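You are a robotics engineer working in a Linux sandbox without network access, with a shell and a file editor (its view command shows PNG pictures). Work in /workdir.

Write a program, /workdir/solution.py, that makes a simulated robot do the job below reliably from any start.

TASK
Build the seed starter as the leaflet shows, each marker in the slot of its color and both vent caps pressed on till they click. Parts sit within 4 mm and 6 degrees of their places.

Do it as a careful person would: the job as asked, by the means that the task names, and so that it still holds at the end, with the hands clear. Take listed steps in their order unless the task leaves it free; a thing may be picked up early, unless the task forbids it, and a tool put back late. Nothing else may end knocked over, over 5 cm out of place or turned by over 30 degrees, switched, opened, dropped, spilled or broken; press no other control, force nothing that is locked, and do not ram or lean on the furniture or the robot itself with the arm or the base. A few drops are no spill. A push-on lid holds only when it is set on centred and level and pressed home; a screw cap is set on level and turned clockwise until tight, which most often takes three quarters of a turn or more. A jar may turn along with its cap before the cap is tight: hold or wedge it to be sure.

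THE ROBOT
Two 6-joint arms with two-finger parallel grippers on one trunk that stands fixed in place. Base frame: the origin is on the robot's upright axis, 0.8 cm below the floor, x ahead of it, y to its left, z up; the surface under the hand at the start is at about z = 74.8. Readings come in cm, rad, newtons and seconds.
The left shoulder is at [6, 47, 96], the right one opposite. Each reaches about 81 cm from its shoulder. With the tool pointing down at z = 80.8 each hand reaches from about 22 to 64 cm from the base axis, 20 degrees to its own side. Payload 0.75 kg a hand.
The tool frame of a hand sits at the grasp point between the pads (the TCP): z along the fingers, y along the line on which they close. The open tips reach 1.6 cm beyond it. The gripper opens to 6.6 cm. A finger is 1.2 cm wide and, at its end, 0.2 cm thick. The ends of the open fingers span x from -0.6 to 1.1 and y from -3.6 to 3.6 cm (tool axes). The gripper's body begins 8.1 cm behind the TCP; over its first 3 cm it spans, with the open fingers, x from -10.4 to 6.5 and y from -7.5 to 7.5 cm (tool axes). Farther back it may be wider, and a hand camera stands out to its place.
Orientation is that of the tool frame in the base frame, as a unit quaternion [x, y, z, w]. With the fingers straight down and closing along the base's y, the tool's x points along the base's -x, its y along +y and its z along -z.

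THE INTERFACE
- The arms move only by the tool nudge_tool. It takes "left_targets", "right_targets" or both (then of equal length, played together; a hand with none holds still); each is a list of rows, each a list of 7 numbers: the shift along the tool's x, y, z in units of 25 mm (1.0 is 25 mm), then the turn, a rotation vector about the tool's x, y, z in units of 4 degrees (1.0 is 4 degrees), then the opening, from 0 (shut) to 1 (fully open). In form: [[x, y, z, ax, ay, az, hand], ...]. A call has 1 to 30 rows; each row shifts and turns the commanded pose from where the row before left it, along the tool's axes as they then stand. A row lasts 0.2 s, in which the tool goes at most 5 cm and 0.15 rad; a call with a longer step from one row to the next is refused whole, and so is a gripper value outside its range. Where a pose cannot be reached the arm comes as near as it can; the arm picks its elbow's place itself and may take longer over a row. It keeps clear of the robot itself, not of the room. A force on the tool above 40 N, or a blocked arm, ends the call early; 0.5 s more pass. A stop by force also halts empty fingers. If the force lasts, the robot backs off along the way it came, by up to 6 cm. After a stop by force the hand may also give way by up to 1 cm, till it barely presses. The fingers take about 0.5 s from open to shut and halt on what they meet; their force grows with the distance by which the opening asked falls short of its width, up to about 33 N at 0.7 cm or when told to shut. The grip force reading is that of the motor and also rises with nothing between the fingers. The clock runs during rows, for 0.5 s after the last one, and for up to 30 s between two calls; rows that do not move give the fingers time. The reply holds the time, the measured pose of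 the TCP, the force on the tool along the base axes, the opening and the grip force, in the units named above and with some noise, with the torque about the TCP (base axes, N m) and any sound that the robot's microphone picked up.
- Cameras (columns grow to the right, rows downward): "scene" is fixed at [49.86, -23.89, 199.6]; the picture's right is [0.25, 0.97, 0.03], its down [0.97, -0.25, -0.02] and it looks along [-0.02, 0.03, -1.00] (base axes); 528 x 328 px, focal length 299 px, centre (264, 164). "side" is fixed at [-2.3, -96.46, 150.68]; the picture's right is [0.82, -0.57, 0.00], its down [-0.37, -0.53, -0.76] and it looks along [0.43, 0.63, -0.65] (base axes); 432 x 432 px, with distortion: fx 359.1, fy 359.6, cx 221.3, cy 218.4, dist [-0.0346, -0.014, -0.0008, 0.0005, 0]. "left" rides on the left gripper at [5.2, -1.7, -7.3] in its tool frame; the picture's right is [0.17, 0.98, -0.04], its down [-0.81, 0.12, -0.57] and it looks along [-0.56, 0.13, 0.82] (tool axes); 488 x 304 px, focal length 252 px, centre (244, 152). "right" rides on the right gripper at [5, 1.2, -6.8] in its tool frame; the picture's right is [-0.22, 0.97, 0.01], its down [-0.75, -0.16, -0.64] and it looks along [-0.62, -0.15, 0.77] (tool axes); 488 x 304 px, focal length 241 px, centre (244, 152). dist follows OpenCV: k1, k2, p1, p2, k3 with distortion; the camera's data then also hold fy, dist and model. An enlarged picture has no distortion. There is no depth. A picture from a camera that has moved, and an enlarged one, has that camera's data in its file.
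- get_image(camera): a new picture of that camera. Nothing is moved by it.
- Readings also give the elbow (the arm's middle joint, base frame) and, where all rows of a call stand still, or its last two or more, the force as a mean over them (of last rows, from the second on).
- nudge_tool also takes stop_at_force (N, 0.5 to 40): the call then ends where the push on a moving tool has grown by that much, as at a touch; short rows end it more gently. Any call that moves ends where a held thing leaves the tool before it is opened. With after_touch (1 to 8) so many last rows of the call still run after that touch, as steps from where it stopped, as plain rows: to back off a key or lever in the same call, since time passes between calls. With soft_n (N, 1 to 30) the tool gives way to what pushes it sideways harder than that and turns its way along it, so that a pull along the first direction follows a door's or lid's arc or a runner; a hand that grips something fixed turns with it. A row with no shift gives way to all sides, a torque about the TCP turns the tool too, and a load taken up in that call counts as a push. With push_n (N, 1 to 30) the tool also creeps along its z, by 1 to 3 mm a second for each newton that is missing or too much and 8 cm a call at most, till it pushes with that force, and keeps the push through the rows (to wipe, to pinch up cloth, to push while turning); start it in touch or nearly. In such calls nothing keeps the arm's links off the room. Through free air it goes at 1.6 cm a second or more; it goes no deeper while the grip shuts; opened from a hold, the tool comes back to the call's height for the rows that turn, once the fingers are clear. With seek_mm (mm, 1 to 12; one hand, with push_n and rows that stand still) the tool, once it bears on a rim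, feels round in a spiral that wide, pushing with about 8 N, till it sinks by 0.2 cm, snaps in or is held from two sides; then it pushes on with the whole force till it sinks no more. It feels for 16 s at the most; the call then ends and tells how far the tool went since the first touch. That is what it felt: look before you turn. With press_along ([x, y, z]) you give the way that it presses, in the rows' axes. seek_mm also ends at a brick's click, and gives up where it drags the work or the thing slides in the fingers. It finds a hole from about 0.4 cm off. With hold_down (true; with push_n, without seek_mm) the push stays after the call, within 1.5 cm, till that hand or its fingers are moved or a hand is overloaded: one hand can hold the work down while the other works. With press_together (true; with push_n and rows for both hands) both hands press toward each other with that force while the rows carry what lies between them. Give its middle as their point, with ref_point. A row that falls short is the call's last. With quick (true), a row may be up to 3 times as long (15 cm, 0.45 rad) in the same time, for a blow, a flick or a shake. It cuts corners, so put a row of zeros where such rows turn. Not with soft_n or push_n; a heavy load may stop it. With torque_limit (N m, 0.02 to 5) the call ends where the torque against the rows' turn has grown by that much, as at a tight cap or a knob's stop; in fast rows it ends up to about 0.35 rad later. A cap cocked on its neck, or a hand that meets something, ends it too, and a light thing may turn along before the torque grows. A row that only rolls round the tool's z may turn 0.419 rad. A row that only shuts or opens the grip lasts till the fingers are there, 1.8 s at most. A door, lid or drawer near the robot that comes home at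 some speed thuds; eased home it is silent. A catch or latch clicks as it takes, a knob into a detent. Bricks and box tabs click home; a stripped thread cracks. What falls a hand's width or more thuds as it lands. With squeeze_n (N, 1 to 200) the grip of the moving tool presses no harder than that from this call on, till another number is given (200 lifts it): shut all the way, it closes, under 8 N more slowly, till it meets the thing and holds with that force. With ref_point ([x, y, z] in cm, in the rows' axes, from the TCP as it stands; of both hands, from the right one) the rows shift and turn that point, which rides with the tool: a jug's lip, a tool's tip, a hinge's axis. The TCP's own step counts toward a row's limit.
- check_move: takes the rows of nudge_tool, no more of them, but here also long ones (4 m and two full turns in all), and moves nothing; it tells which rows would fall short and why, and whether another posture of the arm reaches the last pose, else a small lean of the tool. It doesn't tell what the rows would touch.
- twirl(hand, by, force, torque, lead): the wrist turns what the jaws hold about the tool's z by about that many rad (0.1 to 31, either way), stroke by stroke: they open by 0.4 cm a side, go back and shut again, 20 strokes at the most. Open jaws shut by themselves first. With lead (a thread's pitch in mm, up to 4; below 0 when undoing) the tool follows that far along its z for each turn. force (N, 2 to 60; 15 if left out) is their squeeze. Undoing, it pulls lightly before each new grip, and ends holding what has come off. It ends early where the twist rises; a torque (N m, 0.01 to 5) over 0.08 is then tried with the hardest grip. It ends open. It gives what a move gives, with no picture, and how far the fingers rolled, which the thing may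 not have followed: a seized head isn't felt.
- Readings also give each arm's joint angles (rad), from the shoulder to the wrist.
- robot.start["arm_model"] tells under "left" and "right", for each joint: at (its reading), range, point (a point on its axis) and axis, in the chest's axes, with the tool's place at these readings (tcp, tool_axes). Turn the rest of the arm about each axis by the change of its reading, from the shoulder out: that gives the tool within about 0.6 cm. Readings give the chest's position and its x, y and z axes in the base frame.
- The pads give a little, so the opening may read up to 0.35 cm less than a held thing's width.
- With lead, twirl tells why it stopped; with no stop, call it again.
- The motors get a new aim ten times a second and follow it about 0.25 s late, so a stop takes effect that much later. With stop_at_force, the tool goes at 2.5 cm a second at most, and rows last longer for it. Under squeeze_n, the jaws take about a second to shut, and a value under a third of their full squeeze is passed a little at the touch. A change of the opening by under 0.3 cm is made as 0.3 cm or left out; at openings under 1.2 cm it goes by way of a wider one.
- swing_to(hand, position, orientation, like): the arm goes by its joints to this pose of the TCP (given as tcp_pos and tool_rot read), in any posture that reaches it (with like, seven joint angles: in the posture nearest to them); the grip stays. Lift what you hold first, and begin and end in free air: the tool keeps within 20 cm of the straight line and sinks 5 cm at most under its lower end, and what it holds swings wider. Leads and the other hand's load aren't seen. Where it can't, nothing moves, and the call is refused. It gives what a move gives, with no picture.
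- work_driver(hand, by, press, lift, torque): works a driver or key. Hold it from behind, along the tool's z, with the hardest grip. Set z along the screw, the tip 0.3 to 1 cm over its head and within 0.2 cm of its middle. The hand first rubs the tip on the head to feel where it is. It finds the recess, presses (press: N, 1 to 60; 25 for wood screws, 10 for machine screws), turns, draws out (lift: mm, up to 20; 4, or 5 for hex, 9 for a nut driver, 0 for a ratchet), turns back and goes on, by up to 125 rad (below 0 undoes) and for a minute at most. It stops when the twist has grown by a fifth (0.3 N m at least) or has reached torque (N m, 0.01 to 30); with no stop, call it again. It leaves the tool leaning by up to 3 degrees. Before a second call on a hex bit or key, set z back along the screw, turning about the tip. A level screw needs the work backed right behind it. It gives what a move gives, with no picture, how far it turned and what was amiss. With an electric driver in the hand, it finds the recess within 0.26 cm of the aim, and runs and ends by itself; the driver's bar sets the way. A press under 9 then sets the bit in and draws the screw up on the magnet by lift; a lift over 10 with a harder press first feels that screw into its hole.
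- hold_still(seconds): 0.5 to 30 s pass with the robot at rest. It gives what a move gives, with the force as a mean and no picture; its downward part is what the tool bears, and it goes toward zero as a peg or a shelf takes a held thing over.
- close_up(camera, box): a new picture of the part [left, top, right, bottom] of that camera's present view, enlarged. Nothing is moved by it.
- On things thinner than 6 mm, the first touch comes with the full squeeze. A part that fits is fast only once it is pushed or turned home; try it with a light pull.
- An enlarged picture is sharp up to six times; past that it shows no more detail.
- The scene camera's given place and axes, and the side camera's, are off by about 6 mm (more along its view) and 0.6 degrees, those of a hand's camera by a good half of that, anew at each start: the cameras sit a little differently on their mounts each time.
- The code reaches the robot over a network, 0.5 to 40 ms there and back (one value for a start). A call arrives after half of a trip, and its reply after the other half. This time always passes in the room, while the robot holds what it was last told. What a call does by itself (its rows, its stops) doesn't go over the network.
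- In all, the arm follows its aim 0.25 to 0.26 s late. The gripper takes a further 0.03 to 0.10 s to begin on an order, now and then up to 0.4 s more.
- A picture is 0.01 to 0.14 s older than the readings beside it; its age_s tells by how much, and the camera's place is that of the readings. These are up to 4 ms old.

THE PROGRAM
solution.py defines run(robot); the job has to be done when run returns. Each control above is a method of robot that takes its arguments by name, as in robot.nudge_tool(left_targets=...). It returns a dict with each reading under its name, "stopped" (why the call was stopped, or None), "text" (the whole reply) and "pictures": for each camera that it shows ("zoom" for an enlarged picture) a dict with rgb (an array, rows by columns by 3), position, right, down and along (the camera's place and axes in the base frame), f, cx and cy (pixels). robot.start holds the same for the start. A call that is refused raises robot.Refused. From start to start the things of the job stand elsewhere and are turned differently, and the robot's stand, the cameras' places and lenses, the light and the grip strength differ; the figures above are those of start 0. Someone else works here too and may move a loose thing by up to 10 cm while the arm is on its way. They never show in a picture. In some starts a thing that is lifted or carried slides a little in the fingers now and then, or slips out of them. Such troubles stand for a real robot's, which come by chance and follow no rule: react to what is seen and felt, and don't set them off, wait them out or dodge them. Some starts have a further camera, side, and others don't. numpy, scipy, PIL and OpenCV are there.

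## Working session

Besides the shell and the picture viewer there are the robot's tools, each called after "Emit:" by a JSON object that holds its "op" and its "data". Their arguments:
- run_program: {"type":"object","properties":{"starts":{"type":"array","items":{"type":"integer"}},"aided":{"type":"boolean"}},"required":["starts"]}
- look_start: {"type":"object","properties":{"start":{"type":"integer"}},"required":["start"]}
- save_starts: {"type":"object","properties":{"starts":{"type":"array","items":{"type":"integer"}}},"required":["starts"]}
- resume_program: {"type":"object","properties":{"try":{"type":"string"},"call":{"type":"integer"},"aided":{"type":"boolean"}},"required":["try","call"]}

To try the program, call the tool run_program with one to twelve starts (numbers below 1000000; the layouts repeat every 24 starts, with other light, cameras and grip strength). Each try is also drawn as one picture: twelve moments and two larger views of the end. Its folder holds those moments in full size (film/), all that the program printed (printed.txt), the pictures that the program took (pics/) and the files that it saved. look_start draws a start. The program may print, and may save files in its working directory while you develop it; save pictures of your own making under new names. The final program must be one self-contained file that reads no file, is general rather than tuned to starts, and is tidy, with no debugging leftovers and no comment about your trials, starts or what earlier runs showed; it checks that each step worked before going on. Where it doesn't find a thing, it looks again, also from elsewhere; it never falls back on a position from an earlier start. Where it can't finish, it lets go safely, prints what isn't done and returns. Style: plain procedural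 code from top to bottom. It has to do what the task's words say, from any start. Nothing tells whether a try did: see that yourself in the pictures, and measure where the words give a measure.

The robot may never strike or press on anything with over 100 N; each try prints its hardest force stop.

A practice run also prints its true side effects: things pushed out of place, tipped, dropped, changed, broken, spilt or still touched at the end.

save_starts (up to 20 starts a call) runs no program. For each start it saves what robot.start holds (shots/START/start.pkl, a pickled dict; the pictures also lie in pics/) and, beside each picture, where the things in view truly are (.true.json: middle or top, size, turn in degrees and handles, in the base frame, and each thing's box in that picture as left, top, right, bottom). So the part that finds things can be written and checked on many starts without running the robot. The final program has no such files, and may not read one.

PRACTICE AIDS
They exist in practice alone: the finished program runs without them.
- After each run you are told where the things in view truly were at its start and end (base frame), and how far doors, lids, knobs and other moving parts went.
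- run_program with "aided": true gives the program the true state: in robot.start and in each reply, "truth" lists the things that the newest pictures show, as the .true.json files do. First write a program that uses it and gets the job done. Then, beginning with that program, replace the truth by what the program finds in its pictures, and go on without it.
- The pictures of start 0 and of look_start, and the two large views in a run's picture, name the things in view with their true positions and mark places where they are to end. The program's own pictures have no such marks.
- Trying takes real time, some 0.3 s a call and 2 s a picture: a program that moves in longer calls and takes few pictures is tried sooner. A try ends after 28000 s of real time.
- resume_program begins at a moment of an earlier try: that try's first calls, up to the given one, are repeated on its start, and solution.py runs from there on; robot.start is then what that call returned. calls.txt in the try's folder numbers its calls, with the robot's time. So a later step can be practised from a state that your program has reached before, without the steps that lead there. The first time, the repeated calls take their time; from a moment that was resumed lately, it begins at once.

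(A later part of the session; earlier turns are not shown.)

Emit:
{"op": "resume_program", "data": {"try": "071_start124", "call": 1070, "aided": true}}

```text
start 124: the program ran to its end; ended at 2171 s after 533 calls; force stops 0; side effects: none; picture: runs/091_start124/film.png
truly, at the start (base frame, cm): water reservoir middle [57.5, 1.1, 76.4], turned 16.0 degrees; deck leg middle [51.9, -28.4, 77.5], turned -155.0 degrees; deck leg middle [38.4, -20.6, 77.5], turned -106.0 degrees; deck leg middle [36.9, 5.2, 77.5], turned -89.0 degrees; deck leg middle [55.6, -32.1, 77.5], turned -20.0 degrees; pot deck middle [56.6, 48.1, 76.2], turned -179.0 degrees; sown pot middle [27.8, 49.6, 78.0], turned 53.0 degrees; tomato marker middle [43.9, -23.2, 78.5], turned -73.0 degrees; sown pot middle [32.5, 15.5, 78.0], turned 167.0 degrees; squash marker middle [40.3, -11.2, 78.5], turned -73.0 degrees; sown pot middle [40.1, 34.4, 78.0], turned -162.0 degrees; basil marker middle [42.7, -19.2, 78.5], turned -73.0 degrees; sown pot middle [31.7, 34.1, 78.0], turned -58.0 degrees; carrot marker middle [41.5, -15.2, 78.5], turned -73.0 degrees; sown pot middle [52.3, 19.9, 78.0], turned -97.0 degrees; radish marker middle [46.3, -31.2, 78.5], turned -73.0 degrees
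truly, at the end (base frame, cm): water reservoir middle [46.0, 5.3, 76.4], turned 59.0 degrees; deck leg middle [43.6, -5.7, 77.9], turned -148.0 degrees; deck leg middle [37.4, -2.1, 77.9], turned -111.0 degrees; deck leg middle [48.5, 16.4, 77.9], turned -3.0 degrees; deck leg middle [54.6, 12.8, 77.9], turned 86.0 degrees; pot deck middle [46.0, 5.4, 80.6], turned 59.0 degrees; sown pot middle [46.4, 13.0, 78.4], turned 50.0 degrees; tomato marker middle [36.3, 3.2, 82.6], turned -122.0 degrees; sown pot middle [49.1, 3.5, 78.4], turned 179.0 degrees; squash marker middle [39.6, 9.2, 82.6], turned -121.0 degrees; sown pot middle [43.0, 7.3, 78.4], turned -166.0 degrees; basil marker middle [43.3, 14.9, 82.6], turned 60.0 degrees; sown pot middle [39.3, 1.4, 78.4], turned -93.0 degrees; carrot marker middle [48.6, -4.0, 82.6], turned -121.0 degrees; sown pot middle [45.6, -2.3, 78.4], turned -147.0 degrees; radish marker middle [51.9, 1.9, 82.6], turned -121.0 degrees
Not done: 1 x dome not built in
```

```bash
cd /workdir && ./pp 091
```

```text
oranger 1.90 5.50 [20 -10] -1.30 -5.60 [40 10 -16] -5.60 [17 5 -20] 1.70 5.50 [36 31 -15] -1.60 -5.50 [45 46 11 -14] 1.50 XX <-23206>
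pinkr -0.30 XX
redr 2.80 5.40 [36 10 -4] -1.40 -5.60 [41 25 -14] 1.80 5.40 [39 30 -13] -1.20 -5.90 [36 0 -5] 1.00 XX <123206>
bluel XX
yellowl 1.90 4.70 [55 -3] -0.50 XX <006206>
limel -5.50 [53 35 27 16 -26] 2.40 5.70 [37 8 -25] -2.60 -5.30 [34 16 -2 -15] 1.40 2.90 5.80 [41 14 -10] -1.90 XX <00220->
oranger 1.60 5.40 [45 37 -10] -1.20 -5.60 [34 -15] 1.20 5.40 [19 -12] -1.40 -5.50 [19 -13] 0.90 XX <-02106>
pinkr -0.20 XX
redr 1.20 5.30 [30 -12] -1.30 -5.70 [31 4 -9] 0.80 5.40 [16 0 -12] -1.40 -5.90 [31 -8] -5.80 [36 2 -12] 1.10 XX <10200->
bluel XX
yellowl -0.50 XX <102006>
limel -1.80 -5.10 [38 38 -12] 2.00 5.70 [40 -16] -1.90 -5.20 [33 -9] 0.70 XX <06006-> XX <06006-> END real 617 cpu 47
```

```bash
cd /workdir && wc -l src/*.py && cat src/j_upright.py
```

```text
   308 src/a_motion.py
   150 src/b_shapes.py
   213 src/c_vision.py
   260 src/d_survey.py
   379 src/e_plan.py
    53 src/f_travel.py
   241 src/g_look.py
   120 src/h_calib.py
   610 src/i_job.py
   126 src/j_upright.py
    17 src/y_run.py
   111 src/z_log.py
  2588 total
# ---------------------------------------------------------------- setting the markers upright

# A marker has play in its slot. Jolted, as by the click of a cap, it slumps by about 0.11 rad; set up gently, it stays far under that.
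FLAT, STEADY, SLUMPED = 0.014, 0.04, 0.068
FINGERTIP = np.array([0.3, 0.0, 1.6])


def visit(world, marker, inward, rise):
    """Bring a hand over a marker that is in its slot. Gives the arm and the tool's pose at that marker, or None."""
    grips, aside = grips_for(world, marker), -inward * np.sign(marker["seat"][1, 3])
    place = pose_of(marker["host"]) @ flat(0, aside, rise) @ marker["seat"]
    costs = cost_table(world, height_maps(world, marker), grips, [place], 4, 3)[0]
    plan = best_transfer(world, marker, grips, costs, costs, place)
    plan["arm"]["opening"] = 3.2
    _say('STRAIGHT', _name(marker), plan["arm"]["side"][0])
    return plan if np.isfinite(plan["cost"]) and travel(world, plan["arm"], raised(place, 2.5) @ plan["grip"]) else None


def slot_and_lean(world, arm, marker):
    """Measure a marker in its slot. Gives the seat's pose as this arm sees it, or None, and how far the marker leans."""
    wide, near = look(world, arm, carry(pose_of(marker), 3.5 * UP))
    T, shape = spot_host(world, wide, marker["host"], marker["seat"]), showing(world, marker)
    if T is None:
        return None, 0
    T = T @ marker["seat"]
    found = max((locate([near], shape, T @ swivel(turn, 0), (0.1, 0.08, 0.05, 0.03, 0.02, 0.04)) for turn in np.arange(-0.12, 0.13, 0.04)), key=merit)
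    hide(near, shape, found["pose"])
    slot = locate([near], mouth_shape(world, marker), T, (0.1, 0.1, 0.04, 0.001, 0.001, 0.003))
    T = slot["pose"] if slot["share"] > 0.5 else T
    return T, carry(inv(T) @ found["pose"], MARKER_HEIGHT * UP)[1] / MARKER_HEIGHT


def push_marker(arm, target, side, *stops):
    """Move the finger on this side slowly toward a marker, until it is so far short of the middle of the slot."""
    for stop in stops:
        left = side * carry(inv(target) @ tool_at(arm), FINGERTIP)[1] + arm["width"] / 2 - stop
        if left > 0.06:
            ease(arm, sway(arm, FINGERTIP, -side * left * target[:3, 1]), int(left / 0.2) + 2)


def raise_marker(world, arm, marker, target, side, beyond):
    """Push a marker that leans to this side until it is seen just beyond upright. The last bit is done by spinning the hand, with the edge of the finger."""
    push_marker(arm, target, side, 0.9, 0.42)
    o = []
    for _ in range(5):
        left = side * slot_and_lean(world, arm, marker)[1] + beyond
        o.append('%d' % (573 * (left - beyond)))
        if left < 0.004:
            break
        if left > 0.075:
            ease(arm, sway(arm, FINGERTIP, -0.15 * side * target[:3, 1]), 2)
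        else:
            ease(arm, -side * np.sign(tool_at(arm)[:3, 1] @ target[:3, 1]) * min(4.2 * left, 0.16) * np.eye(6)[5], 3)
    _say('   lean push', *o)
    _say('   lean face', side * carry(inv(target) @ tool_at(arm), FINGERTIP)[1] + arm["width"] / 2)


def straighten(world, marker, tries):
    """Set a marker upright. Tells whether it had to be touched.

    It stands best flat against a wall of its slot, which it only reaches from full slump; so for some tries, one that leans a little is tipped first.
    """
    plan = visit(world, marker, 0, 0.9)
    if not plan:
        return False
    arm = plan["arm"]
    for attempt in range(tries + 6):
        target, lean = slot_and_lean(world, arm, marker)
        _say('   lean ', np.degrees(lean).round(1))
        if abs(lean) < (FLAT if attempt < tries else STEADY if world["capped"] else SLUMPED):
            break
        settle(arm, raised(target, 0.9) @ plan["grip"], 0.3)
        clear = arm["aim"]
        if attempt < tries and abs(lean) < SLUMPED:
            push_marker(arm, target, -np.sign(lean), 0.3, -0.25)
        else:
            raise_marker(world, arm, marker, target, np.sign(lean), 0.006 + 0.001 * attempt)
        ease(arm, clear - arm["aim"], 3)
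    if attempt:
        glide(arm, raised(tool_at(arm), 2.5))
    return attempt > 0


def seated_markers(world):
    return sorted((marker for marker in all_of(world, "marker") if marker.get("host")), key=lambda marker: pose_of(marker)[1, 3])


def set_markers_upright(world):
    """Go round the markers until none has had to be touched."""
    for tries in (8, 4, 0, 0) if world["capped"] else (0,):
        if not any([straighten(world, marker, tries) for marker in seated_markers(world)]):
            break


def is_slumped(world, marker):
    """Look through the dome whether a marker leans too far; if it does not show clearly, look from the side."""
    deck, shares = marker["host"], [(0.6, 0)]
    for inward in (0, 7):
        plan = max(shares)[0] < 0.75 and visit(world, marker, inward, 5.5)
        if plan:
            wide, near = map(unveiled, look(world, plan["arm"], carry(pose_of(marker), 3 * UP)))
            T = locate_best(wide, pot_rims(world, deck), pose_of(deck), (0.4, 0.4, 0.05, 0.002, 0.002, 0.002), (0, 0.7))["pose"] @ marker["seat"]
            for lean in (-0.11, -0.06, 0, 0.06, 0.11):
                shape = mouth_shape(world, marker)[:2] + moved(showing(world, marker), pose(0.6 * UP, (lean, 0, 0)) @ pose(-0.6 * UP))
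                shares.append((locate([near], shape, T, (0.15, 0.15, 0.05, 0.005, 0.005, 0.01), 0.4)["share"], abs(lean)))
    _say('   lean veil', _name(marker), *['%.0f' % (100 * share) for share, _ in shares[1:]])
    return max(shares)[1] > SLUMPED


def finish(world):
    """While markers of the finished build have slumped, set the dome aside and build it in again. Gives those that are still slumped."""
    for attempt in range(9):
        slumped = [] if due(world) else [marker for marker in seated_markers(world) if is_slumped(world, marker)]
        if not slumped or attempt == 8:
            return slumped
        world.update(capped=True, things=[thing for thing in world["things"] if thing["kind"] != "cap"])
        dome = all_of(world, "dome")[0]
        dome["pose"] = pose_of(dome)
        plan = plan_relay(world, dome, dome["pose"])
        if not plan:
            return slumped
        dome["host"] = None
        carry_out(world, plan)
        build(world)
```

```bash
cd /workdir && cat src/y_run.py && cat dev/x3.py
```

```text
def run(robot):
    world = {"robot": robot, "arms": [make_arm(robot, side) for side in ("left", "right")],
             "scene": make_picture(robot.start["pictures"]["scene"]), "errors": np.zeros(2 * len(ARM_DOUBT) + len(SCENE_DOUBT)),
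             "table": TABLE_GUESS, "room": np.full(MAP_CELLS, TABLE_GUESS + 15, np.float32), "corners": np.zeros((0, 3)),
             "scale": 1.0, "things": [], "racked": list(COLOURS), "vacant": [], "dropped": set(), "paints": {}, "capped": False}
    slumped = []
    try:
        if get_bearings(world):
            build(world)
            slumped = finish(world)
    except robot.Refused as refusal:
        print("A call was refused:", refusal)
    for arm in world["arms"]:
        put_back(world, arm)
        park(world, arm)
    faults = [f"{len(open_seats(world, kind))} x {kind} not built in" for kind in due(world)] + [f"the {marker['colour']} marker leans" for marker in slumped]
    print("Not done: " + ", ".join(faults) if faults else "The seed starter is built.")
def _x(world, arm, host, seat):
    put_back(world, arm)
    for m in seated_markers(world) * 2: straighten(world, m, 8); _say('XX', _last())
    park(world, arm); _say('XX', _tilts(world, arm))
```

```bash
cd /workdir && cat src/i_job.py
```

```text
# ---------------------------------------------------------------- taking and setting parts

SQUEEZE = {"pot": 20}
# How far above its seat a part may come to rest and still be in, how often it is tried in one grip, and the offsets of one try after another.
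GAPS = {"leg": 0.4, "deck": 0.35, "pot": 2.6, "marker": 0.7, "dome": 0.22, "cap": 0.4}
TRIES = {"leg": 11, "deck": 11, "pot": 9, "marker": 17, "dome": 6, "cap": 11}
SCATTER = 0.1 * np.array([(0, 0), (0, 0), (1, 0), (-1, 0), (0, 0.8), (0, -0.8), (0, 0), (2, 0), (-2, 0), (1, 0.8), (-1, -0.8),
                          (-1, 0.8), (1, -0.8), (3, 0), (-3, 0), (0, 1.6), (0, -1.6)])
STIFFNESS = np.array([43, 280, 227, 10, 80, 10]) * 100.0


def spot(world, arm, thing, radius):
    """Measure a loose thing with the hand's camera. Tells whether it is there."""
    T, kind = thing["pose"], thing["kind"]
    round_one = kind in AMOUNTS and tilt_of(T) < 0.2
    rise, tilt = (radius, radius / 10) if thing.get("fallen") else (0.3 if kind in LARGE else 0.12, 0.006)
    slack = (radius, radius, rise, tilt, tilt, 0.002 if round_one else 0.08)
    picture, shape = look(world, arm)[0], shape_of(world, thing)
    if kind == "marker" and not is_lying(thing):
        found = locate_marker(picture, showing(world, thing), T, *((1.5, 1.5) if radius > 1 else (0, 0.75)))
    else:
        turns = np.linspace(-0.04, 0.04, 5) * radius if kind in LARGE else (0.0,)
        found = locate_best(picture, shiny(shape) if radius < 1 else shape, T, slack, (radius / 3, radius), turns=turns,
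                            pivot=pose(carry(T, (kind in ("pot", "marker")) * 4 * UP)))
    if found["share"] > 0.45:
        thing["pose"] = found["pose"]
    return found["share"] > 0.45


def discard(world, thing):
    world["vacant"].append(thing["pose"])
    forget(world, thing)


def examine(world, thing):
    """Have a hand look at a small fallen thing from the side, since its height and slant hardly show from above."""
    middle = middle_of(world, thing)
    views = np.array([hand_pose(middle[:3, 3], yaw, lean) @ pose((-1.5, 0, -8)) for yaw in np.arange(0, 6.2, 0.26) for lean in (0.2, 0.5)])
    views[:, 2, 3] += (1 - headroom(height_maps(world)[2], views, np.vstack([HAND_BODY, finger_points(FULL_OPENING)]))).clip(0)
    costs = np.array([strain(arm, views).clip(0, 5) + shortfall(arm, views) + abs(views[:, :3, 0] @ middle[:3, 2]) for arm in world["arms"]])
    arm, found = world["arms"][costs.min(1).argmin()], {"share": 0}
    arm["opening"] = FULL_OPENING
    if travel(world, arm, views[costs.min(0).argmin()]):
        picture, ray = look(world, arm)[0], (world["scene"]["place"] - middle)[:3, 3]
        starts = [pose(ray / ray[2] * rise) @ middle @ swivel(pitch, 0) for rise in np.arange(-4, 1.6, 0.5)
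                  for pitch in ((-0.4, -0.2, 0, 0.2, 0.4) if thing["kind"] == "marker" else (0,)) if middle[2, 3] + rise > world["table"] - 0.2]
        found = max((locate([picture], shape_of(world, thing), T @ inv(middle) @ thing["pose"], (0.25, 0.25, 0.3, 0.1, 0.1, 0.05), 0.5, pivot=pose(T[:3, 3]))
                     for T in starts), key=merit)
        _say('EXAMINE', _name(thing), found["share"], found["count"], carry(found["pose"], 2.8 * UP), tilt_of(found["pose"]))
    if found["share"] < 0.5:
        discard(world, thing)
        return
    thing["pose"] = found["pose"]
    keep_above_table(world, thing)
    world["things"] = [other for other in world["things"] if other is thing or other.get("colour", "") != thing.get("colour")]
    world["racked"] = [colour for colour in world["racked"] if colour != thing.get("colour")]


def holding(arm, give=0.6):
    return arm["width"] > max(arm["gauge"] - give, 0.25 * arm["gauge"])


def has_slid(arm):
    """Whether the load has moved in the fingers since it was measured, which shows in their opening."""
    return bool(arm["load"]) and abs(arm["width"] - arm["width seen"]) > 0.015


def clicked(arm):
    return arm["sounds"][-1:] not in ([], ["pop"])


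def inspect_load(world, arm, pictures, sunk=False):
    """Measure how the load sits in the fingers; from then on it hides what lies behind it in these pictures."""
    tool, shape = tool_at(arm), shiny((showing if sunk else shape_of)(world, arm["load"]))
    pinch, slack = tool @ pose(PINCH), np.array([0.08, 0.025, 0.06, 0.012, 0.05, 0.012])
    found = locate(pictures, shape, tool @ arm["hold"], slack, pivot=pinch)
    if arm["load"]["kind"] != "marker":
        slid = locate(pictures, shape, tool @ arm["hold"], 5 * slack, 1.2, np.arange(-0.4, 0.41, 0.05), 1, pinch)
        gain = 1.15 if arm["load"]["kind"] == "pot" else 1.4
        found = slid if slid["share"] > 0.65 and slid["count"] * slid["share"] > gain * found["count"] * found["share"] else found
    elif not sunk:
        swung = [locate(pictures, shape, pinch @ swivel(turn, 1) @ pose(-PINCH) @ arm["hold"], slack, pivot=pinch) for turn in np.arange(-0.56, 0.6, 0.08)]
        found = max([found] + [other for other in swung if merit(other) > 1.05 * merit(found) + 2], key=merit)
    if found["share"] > 0.4:
        arm["hold"] = inv(tool) @ found["pose"]
    arm["width seen"] = arm["width"]
    for picture in pictures:
        hide(picture, shape, tool @ arm["hold"])


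def relax(arm):
    """Let the motors aim at where the joints are, so that the hand presses on nothing."""
    arm["direction"] = 0
    send(arm, [arm["q"] + lead(arm, arm["q"], 0)] * 2)


def press(arm, force):
    """Aim the motors so far beyond where the joints are that the pinch bears down with this force."""
    nudged = carry_all(forward(arm, arm["q"] + 1e-3 * np.eye(6)), PINCH[None])[:, 0]
    give = -force * (nudged - carry(forward(arm, arm["q"]), PINCH))[:, 2] / 1e-3 / STIFFNESS
    aim = arm["q"] + lead(arm, arm["q"], np.clip(give / 0.004, -1, 1)) + give
    return send(arm, [*np.linspace(arm["aim"], aim, 7)[1:], aim])


def let_go(world, arm):
    """Open the jaws and back off; the load is noted where it was held. Jaws that are hemmed in are eased upward first."""
    thing, width = arm["load"], jaw_width(arm)
    relax(arm)
    if thing:
        thing["pose"], arm["load"] = tool_at(arm) @ arm["hold"], None
        world["things"].append(thing)
    for _ in range(3):
        set_grip(arm, width + 1.2)
        if arm["width"] > arm["opening"] - 0.3:
            break
        set_grip(arm, arm["width"])
        glide(arm, raised(tool_at(arm), 1))
    glide(arm, tool_at(arm) @ HOVER)
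    return thing


def side_views(world, arm, tool, asides):
    """Tool poses beside this one, from which the camera sees what is between the jaws from the side."""
    heights, points = height_maps(world)[1], hand_points(world, arm)
    views = [tool @ pose((0, aside, -abs(aside) / 3)) for aside in asides]
    views = [raised(view, max(0, 0.8 - headroom(heights, view, points))) for view in views]
    return [view for view in views if np.isfinite(strain(arm, view))] or [tool]


def pick(world, plan):
    arm, thing, grip = plan["arm"], plan["thing"], plan["grip"]
    arm["opening"] = min(plan["width"] + 1.8, FULL_OPENING)
    asides = (4, -4, 2, -2) if thing["kind"] == "marker" and not is_lying(thing) else ()
    if not travel(world, arm, side_views(world, arm, thing["pose"] @ grip @ HOVER, asides)[0]):
        return False
    for distance, radius in ((1.8, 2.0), (0.0, 0.5)):
        if not spot(world, arm, thing, radius):
            world["vacant"].append(thing["pose"])
            if not (built_on(world, thing) or thing.get("fallen")):
                forget(world, thing)
            return False
        if asides and distance:
            glide(arm, thing["pose"] @ grip @ HOVER)
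        settle(arm, thing["pose"] @ grip @ pose(-distance * UP), 0.2 + distance / 10)
    if thing["kind"] == "marker" and is_lying(thing):
        press(arm, 4)
    set_grip(arm, 0.0, SQUEEZE.get(thing["kind"], 200))
    arm["gauge"] = plan["width"]
    if not holding(arm) or arm["width"] > arm["gauge"] + 0.3:
        let_go(world, arm)
        return False
    hold = inv(tool_at(arm)) @ thing["pose"]
    arm.update(load=thing, sounds=[], hold=pose(-carry(hold @ grip, PINCH) * [0, 1, 0]) @ hold)
    forget(world, thing)
    thing["fallen"] = False
    world["racked"] = [colour for colour in world["racked"] if colour != thing.get("colour")]
    return True


def best_turn(world, arm, T, lift):
    """Among the poses that are like T for the load, the one to which this arm can best bring it as it is held."""
    options = T @ symmetries(arm["load"]["kind"])
    poses = options @ inv(arm["hold"])
    cost = hand_cost(arm, height_maps(world), poses, arm["gauge"] + 0.8, lift).clip(0, 20) + 20 * shortfall(arm, poses)
    return options[(cost + size(turn_of(inv(tool_at(arm)) @ poses)) / 10).argmin()]


def set_down(world, arm, T):
    """Stand the load on the table."""
    T = best_turn(world, arm, T, 3)
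    if not (travel(world, arm, raised(T, 1.5) @ inv(arm["hold"])) and holding(arm, np.inf)):
        return False
    inspect_load(world, arm, look(world, arm))
    settle(arm, raised(T, 1) @ inv(arm["hold"]), 0.3)
    shift(arm, -(gap_to(arm, T) + 0.25) * UP)
    _say('   set', gap_to(arm, T), arm["force"].round())
    let_go(world, arm)["pose"] = T
    return True


def mouth_shape(world, thing):
    makers = {"leg": socket_shape, "pot": hole_shape, "cap": ring_shape}
    shape = slot_shape(thing["colour"]) if thing["kind"] == "marker" else makers[thing["kind"]]()
    return moved(shape, flat(0, 0, -SEATS[thing["kind"]][2] * world["scale"]), world["scale"])


def spot_host(world, picture, host, seat):
    """Measure with a hand's camera the part that has this seat. Gives its level pose as that arm sees it, or None."""
    T = pose_of(host)
    hide_built(world, picture, host)
    found = locate_best(picture, with_pots(world, host), T, (1, 1, 0.2, 0.008, 0.008, 0.03), (0, 0.6, 1.5), pivot=T @ pose(seat[:3, 3]))
    return flat(*carry(found["pose"], seat[:3, 3]), yaw_of(found["pose"])) @ pose(-seat[:3, 3]) if found["share"] > 0.4 else None


def seat_from_hand(world, arm, host, seat, sunk=False):
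    """Measure a small load and its seat with the hand's camera. Gives the seat's pose as this arm sees it, or None."""
    thing = arm["load"]
    wide, near = look(world, arm, carry(pose_of(host) @ seat, (SEATS[thing["kind"]][3] + 0.8) * UP))
    unscreened = dict(near, screens=[])
    inspect_load(world, arm, [wide, near], sunk)
    T = spot_host(world, wide, host, seat)
    if T is None:
        return None
    put(host, raised(T, (pose_of(host) - T)[2, 3]))
    hide_built(world, near, host)
    mouth = mouth_shape(world, thing)
    found = locate([near], mouth, T @ seat, (0.1, 0.1, 0.04, 0.001, 0.001, 0.003))
    target = found["pose"] if found["share"] > 0.5 else T @ seat
    gaping = sunk and thing["kind"] == "marker" and locate([unscreened], mouth[-1:], target, [0.001] * 6)["share"] > 0.6
    return None if gaping else target


def scout(world, plan):
    """A large part will hide its seat from the hand that holds it, so that hand has a look at the seat beforehand."""
    arm, host = plan["arm"], host_for(world, plan["thing"]["kind"])
    views = raised(plan["place"] @ symmetries(plan["thing"]["kind"]) @ plan["grip"], 2) @ HOVER
    view = views[strain(arm, views).argmin()]
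    view = next((T for T in (view @ pose((4, 0, -5)), view @ pose((2, 0, -2))) if np.isfinite(strain(arm, T))), view)
    T = spot_host(world, look(world, arm)[0], host, np.eye(4)) if travel(world, arm, view) else None
    arm["offset"] = np.eye(4) if T is None else T @ inv(pose_of(host))


def seat_from_above(world, arm, host, seat):
    """Measure a large load, and make sure from above that its seat has stayed. Gives the seat's pose as this arm sees it, or None."""
    inspect_load(world, arm, look(world, arm))
    held, before = tool_at(arm) @ arm["hold"], pose_of(host)
    picture = look_down(world, arm, before[:3, 3])
    hide(picture, [dict(part, corners=part["corners"] * 1.04) for part in shape_of(world, arm["load"])], held)
    if not recheck(world, picture, host):
        return None
    if apart(before, pose_of(host)) < (0.8 if host["kind"] == "deck" else 0.4):
        put(host, before)
    return arm["offset"] @ pose_of(host) @ seat


def unveiled(picture):
    """A picture with the contrast of what lies under the dome restored."""
    return dict(picture, screens=list(picture["screens"]), tones={tone: 4 * likeness(picture, tone) for tone in ("clay", "dark", *COLOURS)})


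def seat_through_dome(world, arm, host, seat):
    """Measure the held dome and, through it, the rims of the pots. Gives the seat's pose as this arm sees it."""
    picture = look(world, arm)[0]
    veiled = unveiled(picture)
    inspect_load(world, arm, [picture])
    hide(veiled, [part for part in shape_of(world, arm["load"]) if part["tone"] == "green"], tool_at(arm) @ arm["hold"])
    found = locate_best(veiled, pot_rims(world, host), arm["offset"] @ pose_of(host), (0.4, 0.4, 0.05, 0.002, 0.002, 0.002), (0, 0.7))
    if found["share"] > 0.25:
        arm["offset"] = found["pose"] @ inv(pose_of(host))
    return arm["offset"] @ pose_of(host) @ seat


def gap_to(arm, target):
    return (tool_at(arm) @ arm["hold"] - target)[2, 3]


def feel_in(arm, force):
    """Push down and feel around until the load sinks into its seat."""
    send(arm, [arm["aim"]] * 3, push_n=force, seek_mm=3, press_along=(-tool_at(arm)[2, :3]).tolist())


def miss_of(arm, target):
    return twist(inv(target) @ tool_at(arm) @ arm["hold"])


def home_in(world, arm, foot, mouth, tolerance):
    """Bring the foot, a pose in the tool's frame, a little way through the mouth.

    The hand comes down again and again along one slanting way, on which no joint turns back, till it stops right over the mouth.
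    """
    goal = mouth @ inv(foot)
    reach = carry(goal, -arm["links"][2] * UP) - arm["shoulder"]
    outward = unit(reach * [1, 1, 0])
    sinking = outward * max(0, reach[2]) / size(reach[:2]) - UP
    way, drift = sinking + (outward + np.cross(UP, outward)) / 3, sinking + 0.12 * outward
    if not step_over(world, arm, pose(-1.3 * sinking) @ goal):
        return False
    for attempt, height in enumerate([0.8] + [0.35] * 11):
        start, *path = (angles_for(arm, pose(-height * drift - back * way) @ goal) for back in (0, 0.5, 1, 1, 0.67, 0.33, 0))
        if has_slid(arm) or not follow(arm, path, start=start):
            return False
        left = (tool_at(arm) @ foot - mouth)[:3, 3]
        if size(left + left[2] * drift) < tolerance + 0.005 * attempt and 0.1 < left[2] < 0.6:
            done = shift(arm, (left[2] + 0.55) * sinking)
            _say('   pecks', attempt + 1, 'bite', twist(inv(mouth) @ tool_at(arm) @ foot)[:3], arm["force"].round())
            return done
        if attempt > 1 and size(left) > 1.2:
            break
    _say('   NOT HOMED', attempt, left)
    return False


def lower_into(world, arm, target):
    """Set the load into its seat; if it lands on the rim, feel for the way in. Tells whether it is down."""
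< truncated lines 296-311 >
...for attempt in range(0 if kind in ("pot", "marker") else 3):
        level = gap_to(arm, target)
        if holding(arm) and not clicked(arm) and level > GAPS[kind]:
            feel_in(arm, 10)
            _say('   felt', miss_of(arm, target), arm["force"].round())
            if gap_to(arm, target) > level - 0.15:
                break
    return clicked(arm) or gap_to(arm, target) < GAPS[kind]


def slant_of(miss):
    """How far the corners of a large part lie above and below its middle."""
    return abs(miss[3:5]) @ [8.5, 12]


def thread_in(world, arm, host, seat, target, leeway):
    """Lower the dome step by step, and give up before it would graze the rim of the deck. Tells whether it has got inside that rim."""
    expected = np.inf
    for step in range(50):
        if step % 3 == 2 or gap_to(arm, target) < 3:
            target = seat_through_dome(world, arm, host, seat)
        miss = miss_of(arm, target)
        gap, off = miss[2], max(0.7 * abs(miss[0]), abs(miss[1]) + 10 * abs(miss[5]))
        if gap < 1.3: _say('   lean step', (100 * miss[[0, 1, 5, 3, 4, 2]] * [1, 1, 12, 8.5, 12, 1]).round().astype(int))
        if gap + slant_of(miss) < 0.55 or not holding(arm):
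            return True
        if gap > expected + 0.5 + (gap > 1.1) or (0.76 < gap < 1.05 and off > leeway):
            break
        depth, trim = 0.5 if gap > 2.4 else 0.25 if gap > 1.6 else 0.13, 0
        if gap > 2.4:
            trim = 0.6 * (angles_for(arm, raised(target, gap) @ inv(arm["hold"])) - arm["q"])
        elif gap > 1.05 and off > 0.06:
            trim = -0.5 * sway(arm, arm["hold"][:3, 3], target[:3, :2] @ miss[:2], miss[5])
        sink(arm, depth, trim)
        expected = min(expected, gap) - depth
    return False


def ease_into(world, arm, host, seat, target):
    """Set the dome down round the markers without jolting the deck; the last bit is done in a light grip. Tells whether it is down."""
    if not home_in(world, arm, arm["hold"], raised(target, MARKER_HEIGHT * world["scale"] + 1.2), 0.12):
        return False
    for leeway in np.linspace(0.065, 0.12, 12):
        if thread_in(world, arm, host, seat, target, leeway):
            set_grip(arm, 0.0, 4)
            for _ in range(6):
                miss = miss_of(arm, seat_through_dome(world, arm, host, seat))
                _say('   lean step', (100 * miss[[0, 1, 5, 3, 4, 2]] * [1, 1, 12, 8.5, 12, 1]).round().astype(int))
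                if miss[2] - slant_of(miss) < 0.1:
                    break
                sink(arm, 0.09)
            set_grip(arm, arm["gauge"] + 1.2)
            _say('   lean dropped', 0)
            return True
        if gap_to(arm, target) > 1.5:
            break
        _say('   lean step', 'UP]')
        glide(arm, *(raised(target, height) @ inv(arm["hold"]) for height in (4.0, 3.4)), stride=0.6)
    return False


def lookout(world, arm, host, seat):
    """A tool pose near the seat at which the load leaves the seat, or the part that has it, in view."""
    thing, target = arm["load"], pose_of(host) @ seat
    goal = raised(target, APPROACH[thing["kind"]]) @ inv(arm["hold"])
    x, y = np.mgrid[-7:7.1, -7:7.1:0.5].reshape(2, -1)
    offsets = carry(swivel(yaw_of(target)), np.c_[x, y, 0 * x])
    options = flat(*offsets.T) @ goal
    cost = strain(arm, options).clip(0, 4) / 4 + shortfall(arm, options) + 0.5 * failed_near(arm, options, 1.5)
    if thing["kind"] in LARGE:
        cost += size(offsets - 7 * unit((arm["shoulder"] - goal[:3, 3]) * [1, 1, 0])) / 10 - size(offsets).clip(0, 7) / 5
    else:
        view = dict(arm["view"], screens=[])
        hide(view, finger_shape(arm["gauge"], 7.5) + moved(shape_of(world, thing), arm["hold"]), np.eye(4))
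        pixels = project(view, carry_all(inv(options) @ target, np.vstack([part["corners"][::3] for part in mouth_shape(world, thing)])))
        shown = np.all([within(view, pixels, 15)] + [outside(screen, pixels) > 6 for screen in view["screens"]], axis=0)
        cost += 0.08 * size(offsets) - shown.mean(1) - 0.05 * (thing["kind"] == "marker") * np.sign(seat[1, 3]) * offsets @ pose_of(host)[:3, 1]
    goal = options[cost.argmin()]
    return raised(goal, max(0, 0.8 - headroom(height_maps(world)[1], goal, hand_points(world, arm))))


def line_up(world, arm, host, seat):
    """Hold the load near its seat and measure both. Gives the seat's pose as this arm sees it, or None."""
    target, measure = None, seat_from_above if arm["load"]["kind"] in LARGE else seat_from_hand
    for _ in range(3):
        before = pose_of(host) @ seat @ inv(arm["hold"])
        if not (holding(arm) and step_over(world, arm, lookout(world, arm, host, seat))):
            return None
        target = measure(world, arm, host, seat)
        if target is None:
            arm["failures"].append(tool_at(arm))
            recheck(world, look_down(world, arm, pose_of(host)[:3, 3]), host, 12)
        elif apart(before, target @ inv(arm["hold"])) < 1:
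            break
    if target is not None and arm["load"]["kind"] == "dome":
        near = all(step_over(world, arm, raised(target, height) @ inv(arm["hold"])) for height in (APPROACH["dome"], APPROACH["dome"] - 1.2))
        target = seat_through_dome(world, arm, host, seat) if near else None
    return target


def fits(kind, miss):
    """Whether a part at this pose, relative to its seat, is down in it."""
    edge = 10 * tilt_of(miss) if kind in LARGE else 0
    return (size(carry(miss, SEATS[kind][3] * UP)[:2]) < (0.5 if kind in ("marker", "cap") else 0.9)
            and miss[2, 3] + edge < (0.42 if kind in LARGE else 0.7) and tilt_of(miss) < 0.2)


def is_seated(world, arm, host, seat, target):
    """Before letting go, make sure by sight that the load is down in its seat, or for a pot, that it will drop into it."""
    kind = arm["load"]["kind"]
    if kind in ("deck", "pot"):
        inspect_load(world, arm, look(world, arm), sunk=True)
    elif kind == "dome":
        target = seat_through_dome(world, arm, host, seat)
    elif kind == "marker":
        target = seat_from_hand(world, arm, host, seat, sunk=True)
    else:
        return True
    _say('   seated', target is not None and miss_of(arm, target))
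    return target is not None and fits(kind, inv(raised(target, 2 * DROP.get(kind, 0))) @ tool_at(arm) @ arm["hold"])


def gapes(world, picture, thing, T):
    """Whether the seat at T shows the edges that this part would hide if it were in."""
    mouth = mouth_shape(world, thing)
    T = locate([picture], mouth, T, (0.1, 0.1, 0.04, 0.001, 0.001, 0.003))["pose"]
    _, pixels, normals, pieces = trace(picture, mouth, T, 2)
    behind = np.any([outside(silhouette(picture, T, part["corners"]), pixels) < -2 for part in showing(world, thing)], axis=0)
    if behind.sum() < 3:
        return True
    gaps, falls = find_edges(picture, mouth, pixels[behind], normals[behind], pieces[behind], 2)
    return np.mean((falls > SHARP_EDGE) & (abs(gaps) < 1.5)) > 0.55


def confirm(world, arm, thing, host, seat):
    """Measure a part that the hand has let go, if need be from more sides. Tells whether it is in this seat.

    Legs and caps may hardly show against what is behind them; then it is enough that their seat is covered.
    """
    kind, shape, slack = thing["kind"], shiny(showing(world, thing)), (0.3, 0.3, 0.3, 0.04, 0.04, 0.04)
    for view in side_views(world, arm, tool_at(arm), (5, -5, -2.5, 2.5) if kind == "marker" else (0, 3.5, -3.5)):
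        if apart(view, tool_at(arm)) > 1 and not glide(arm, view):
            continue
        picture = look(world, arm)[0]
        unscreened = dict(picture, screens=list(picture["screens"]))
        found = max((locate_best(picture, shape, thing["pose"] @ swivel(turn, 0), slack, (0, 0.7, 1.5, 3) if kind in LARGE else (0, 0.7))
                     for turn in ((0, -0.08, 0.08) if kind == "marker" else (0,))), key=merit)
        hide(picture, shape, found["pose"])
        T = arm["offset"] @ pose_of(host) if kind in LARGE else spot_host(world, picture, host, seat)
        if T is not None:
            miss = inv(T @ seat) @ found["pose"]
            _say('   confirm', found["share"], miss[:3, 3], tilt_of(miss))
            seen = found["share"] > 0.52 and fits(kind, miss)
            if not gapes(world, unscreened, thing, T @ seat) if kind in ("leg", "cap") else seen:
                thing["pose"] = found["pose"] if seen else raised(T @ seat, 0.2)
                return True
    return False


def press_home(world, arm, cap, host, seat):
    """Press a cap with the shut fingertips. Tells whether it has clicked and has not popped off again."""
    opening, lookout_pose = arm["opening"], tool_at(arm)
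    for _ in range(3):
        tip = np.array([0.3 - np.clip(5 * lookout_pose[2, 0], -0.5, 0.5), 0, 1.6])
        top = pose(carry(cap["pose"], 1.37 * world["scale"] * UP))
        set_grip(arm, 0.0)
        if home_in(world, arm, pose(tip, -turn_of(lookout_pose)), top, 0.1):
            for force in (8, 13, 18, 23, 28, 32):
                if (force > 8 and clicked(arm)) or not press(arm, force) or carry(tool_at(arm), tip)[2] < top[2, 3] - 1.1:
                    break
                _say('   pressed', carry(tool_at(arm), tip) - top[:3, 3], arm["force"].round())
        relax(arm)
        glide(arm, raised(tool_at(arm), 1.5))
        arm["opening"] = opening
        glide(arm, lookout_pose)
        if not confirm(world, arm, cap, host, seat) or clicked(arm):
            break
    return clicked(arm)


def note_fall(world, thing):
    thing["fallen"] = True
    world["dropped"].add(thing["kind"])


def place(world, arm, number):
    """Build the load into the seat with this number. Tells whether that worked."""
    thing, kind = arm["load"], arm["load"]["kind"]
    host, hold, misses = host_for(world, kind), arm["hold"], 0
    for attempt, (x, y) in enumerate(SCATTER[:TRIES[kind]]):
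        frame = raised(pose_of(host), DROP.get(kind, 0))
        seat = inv(frame) @ best_turn(world, arm, frame @ seat_poses(world, kind)[number], APPROACH[kind])
        target = line_up(world, arm, host, seat)
        if target is None:
            misses += 1
            if misses > 2 or not (holding(arm) and find_stack(world, overview(world))):
                return False
            continue
        gently = kind == "dome" and world["capped"] and attempt < 3
        down = ease_into(world, arm, host, seat, target) if gently else lower_into(world, arm, target @ flat(x, y, 0)) and is_seated(world, arm, host, seat, target)
        if down or not holding(arm):
            let_go(world, arm)
            if gently or kind in DROP:
                thing["pose"] = target
            done = (confirm(world, arm, thing, host, seat) or clicked(arm)) and (kind != "cap" or press_home(world, arm, thing, host, seat))
            if not done:
                note_fall(world, thing)
            elif suits(thing, number):
                thing.update(host=host, seat=seat, number=number)
            return done
        arm["failures"].append(target @ inv(arm["hold"]))
        met_marker = kind == "dome" and 1.5 < gap_to(arm, target) < MARKER_HEIGHT
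        relax(arm)
        glide(arm, raised(tool_at(arm), max(0, APPROACH[kind] - gap_to(arm, target))), stride=0.9)
        inspect_load(world, arm, look(world, arm))
        if met_marker or (kind in ("pot", *LARGE) and apart(hold, arm["hold"]) > 2.5):
            break
    return False


def put_back(world, arm):
    """Stand whatever the hand still holds on the nearest free spot."""
    if arm["load"] and holding(arm, np.inf):
        maps = height_maps(world)
        spots = free_spots(world, arm["load"], maps)
        poses = spots[:, None] @ symmetries(arm["load"]["kind"]) @ inv(arm["hold"])
        cost = hand_cost(arm, maps, poses, arm["gauge"] + 1.8, 3).min(1).clip(0, 20) + size((spots - tool_at(arm))[:, :2, 3]) / 30
        if len(spots) and set_down(world, arm, spots[cost.argmin()]):
            return
        if holding(arm, np.inf):
            send(arm, [angles_for(arm, raised(tool_at(arm), world["table"] + 2 - tool_at(arm)[2, 3]))], stop_at_force=12)
    if arm["load"]:
        note_fall(world, let_go(world, arm))


def slide(world, arm, way):
    """Draw the load over the table, and on by as much as the soft arm has fallen short."""
    done = follow(arm, paced(arm, np.array([tool_at(arm), *(raised(way[1:], 0.25) @ inv(arm["hold"]))]), 0.9), touching=True)
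    if done:
        shift(arm, ((way[-1] - tool_at(arm) @ arm["hold"])[:3, 3] * [1, 1, 0]).clip(-1.2, 1.2))
    _say('   slid', twist(inv(way[-1]) @ tool_at(arm) @ arm["hold"]), arm["force"].round())
    glide(arm, raised(tool_at(arm), -0.3), touching=True)
    thing = let_go(world, arm)
    thing["pose"] = flat(*thing["pose"][:2, 3], world["table"], yaw_of(thing["pose"]))
    survey(world, overview(world))
    return done


def carry_out(world, plan):
    arm = plan["arm"]
    if plan["thing"]["kind"] in LARGE and "number" in plan:
        scout(world, plan)
    if not pick(world, plan):
        arm["failures"].append(plan["thing"]["pose"] @ plan["grip"])
        return False
    if "way" in plan:
        return slide(world, arm, plan["way"])
    T = plan["thing"]["pose"]
    done = glide(arm, pose(2.6 * (T[:3, 2] if tilt_of(T) < 1.2 else UP)) @ tool_at(arm), stride=0.9)
    if done:
        inspect_load(world, arm, look(world, arm))
        done = place(world, arm, plan["number"]) if "number" in plan else set_down(world, arm, plan["place"])
    if not done:
        put_back(world, arm)
    return done


def fill_seats(world, kind):
    """Build in parts of a kind until all are in or something goes wrong."""
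    sited = kind not in ("leg", "deck")
    if kind == "dome":
        set_markers_upright(world)
    for _ in range(24):
        plan = None if sited else plan_site(world)
        sited = not plan
        plan = plan or plan_next(world, kind)
        if not (plan and carry_out(world, plan) and open_seats(world, kind)):
            return


def due(world):
    """The kinds of parts that are still to be built in, in their order."""
    return [kind for kind in SEATS if open_seats(world, kind)]


def build(world):
    """Work through the leaflet. Before each step and after each mishap, look everything over anew."""
    rounds = dict.fromkeys(SEATS, 0)
    while due(world) and rounds[due(world)[0]] < 10:
        survey(world, overview(world))
        for thing in loose(world, "marker", *AMOUNTS):
            if thing.get("fallen") and thing["kind"] not in due(world)[1:] and (thing["kind"] != "marker" or is_lying(thing)):
                examine(world, thing)
        for kind in due(world)[:1]:
            rounds[kind] += 1
            if rounds[kind] % 3 == 0:
                look_around(world, kind if all_of(world, "reservoir") else "reservoir")
            if world["stack seen"] and all_of(world, SEATS[kind][0]):
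                fill_seats(world, kind)
```

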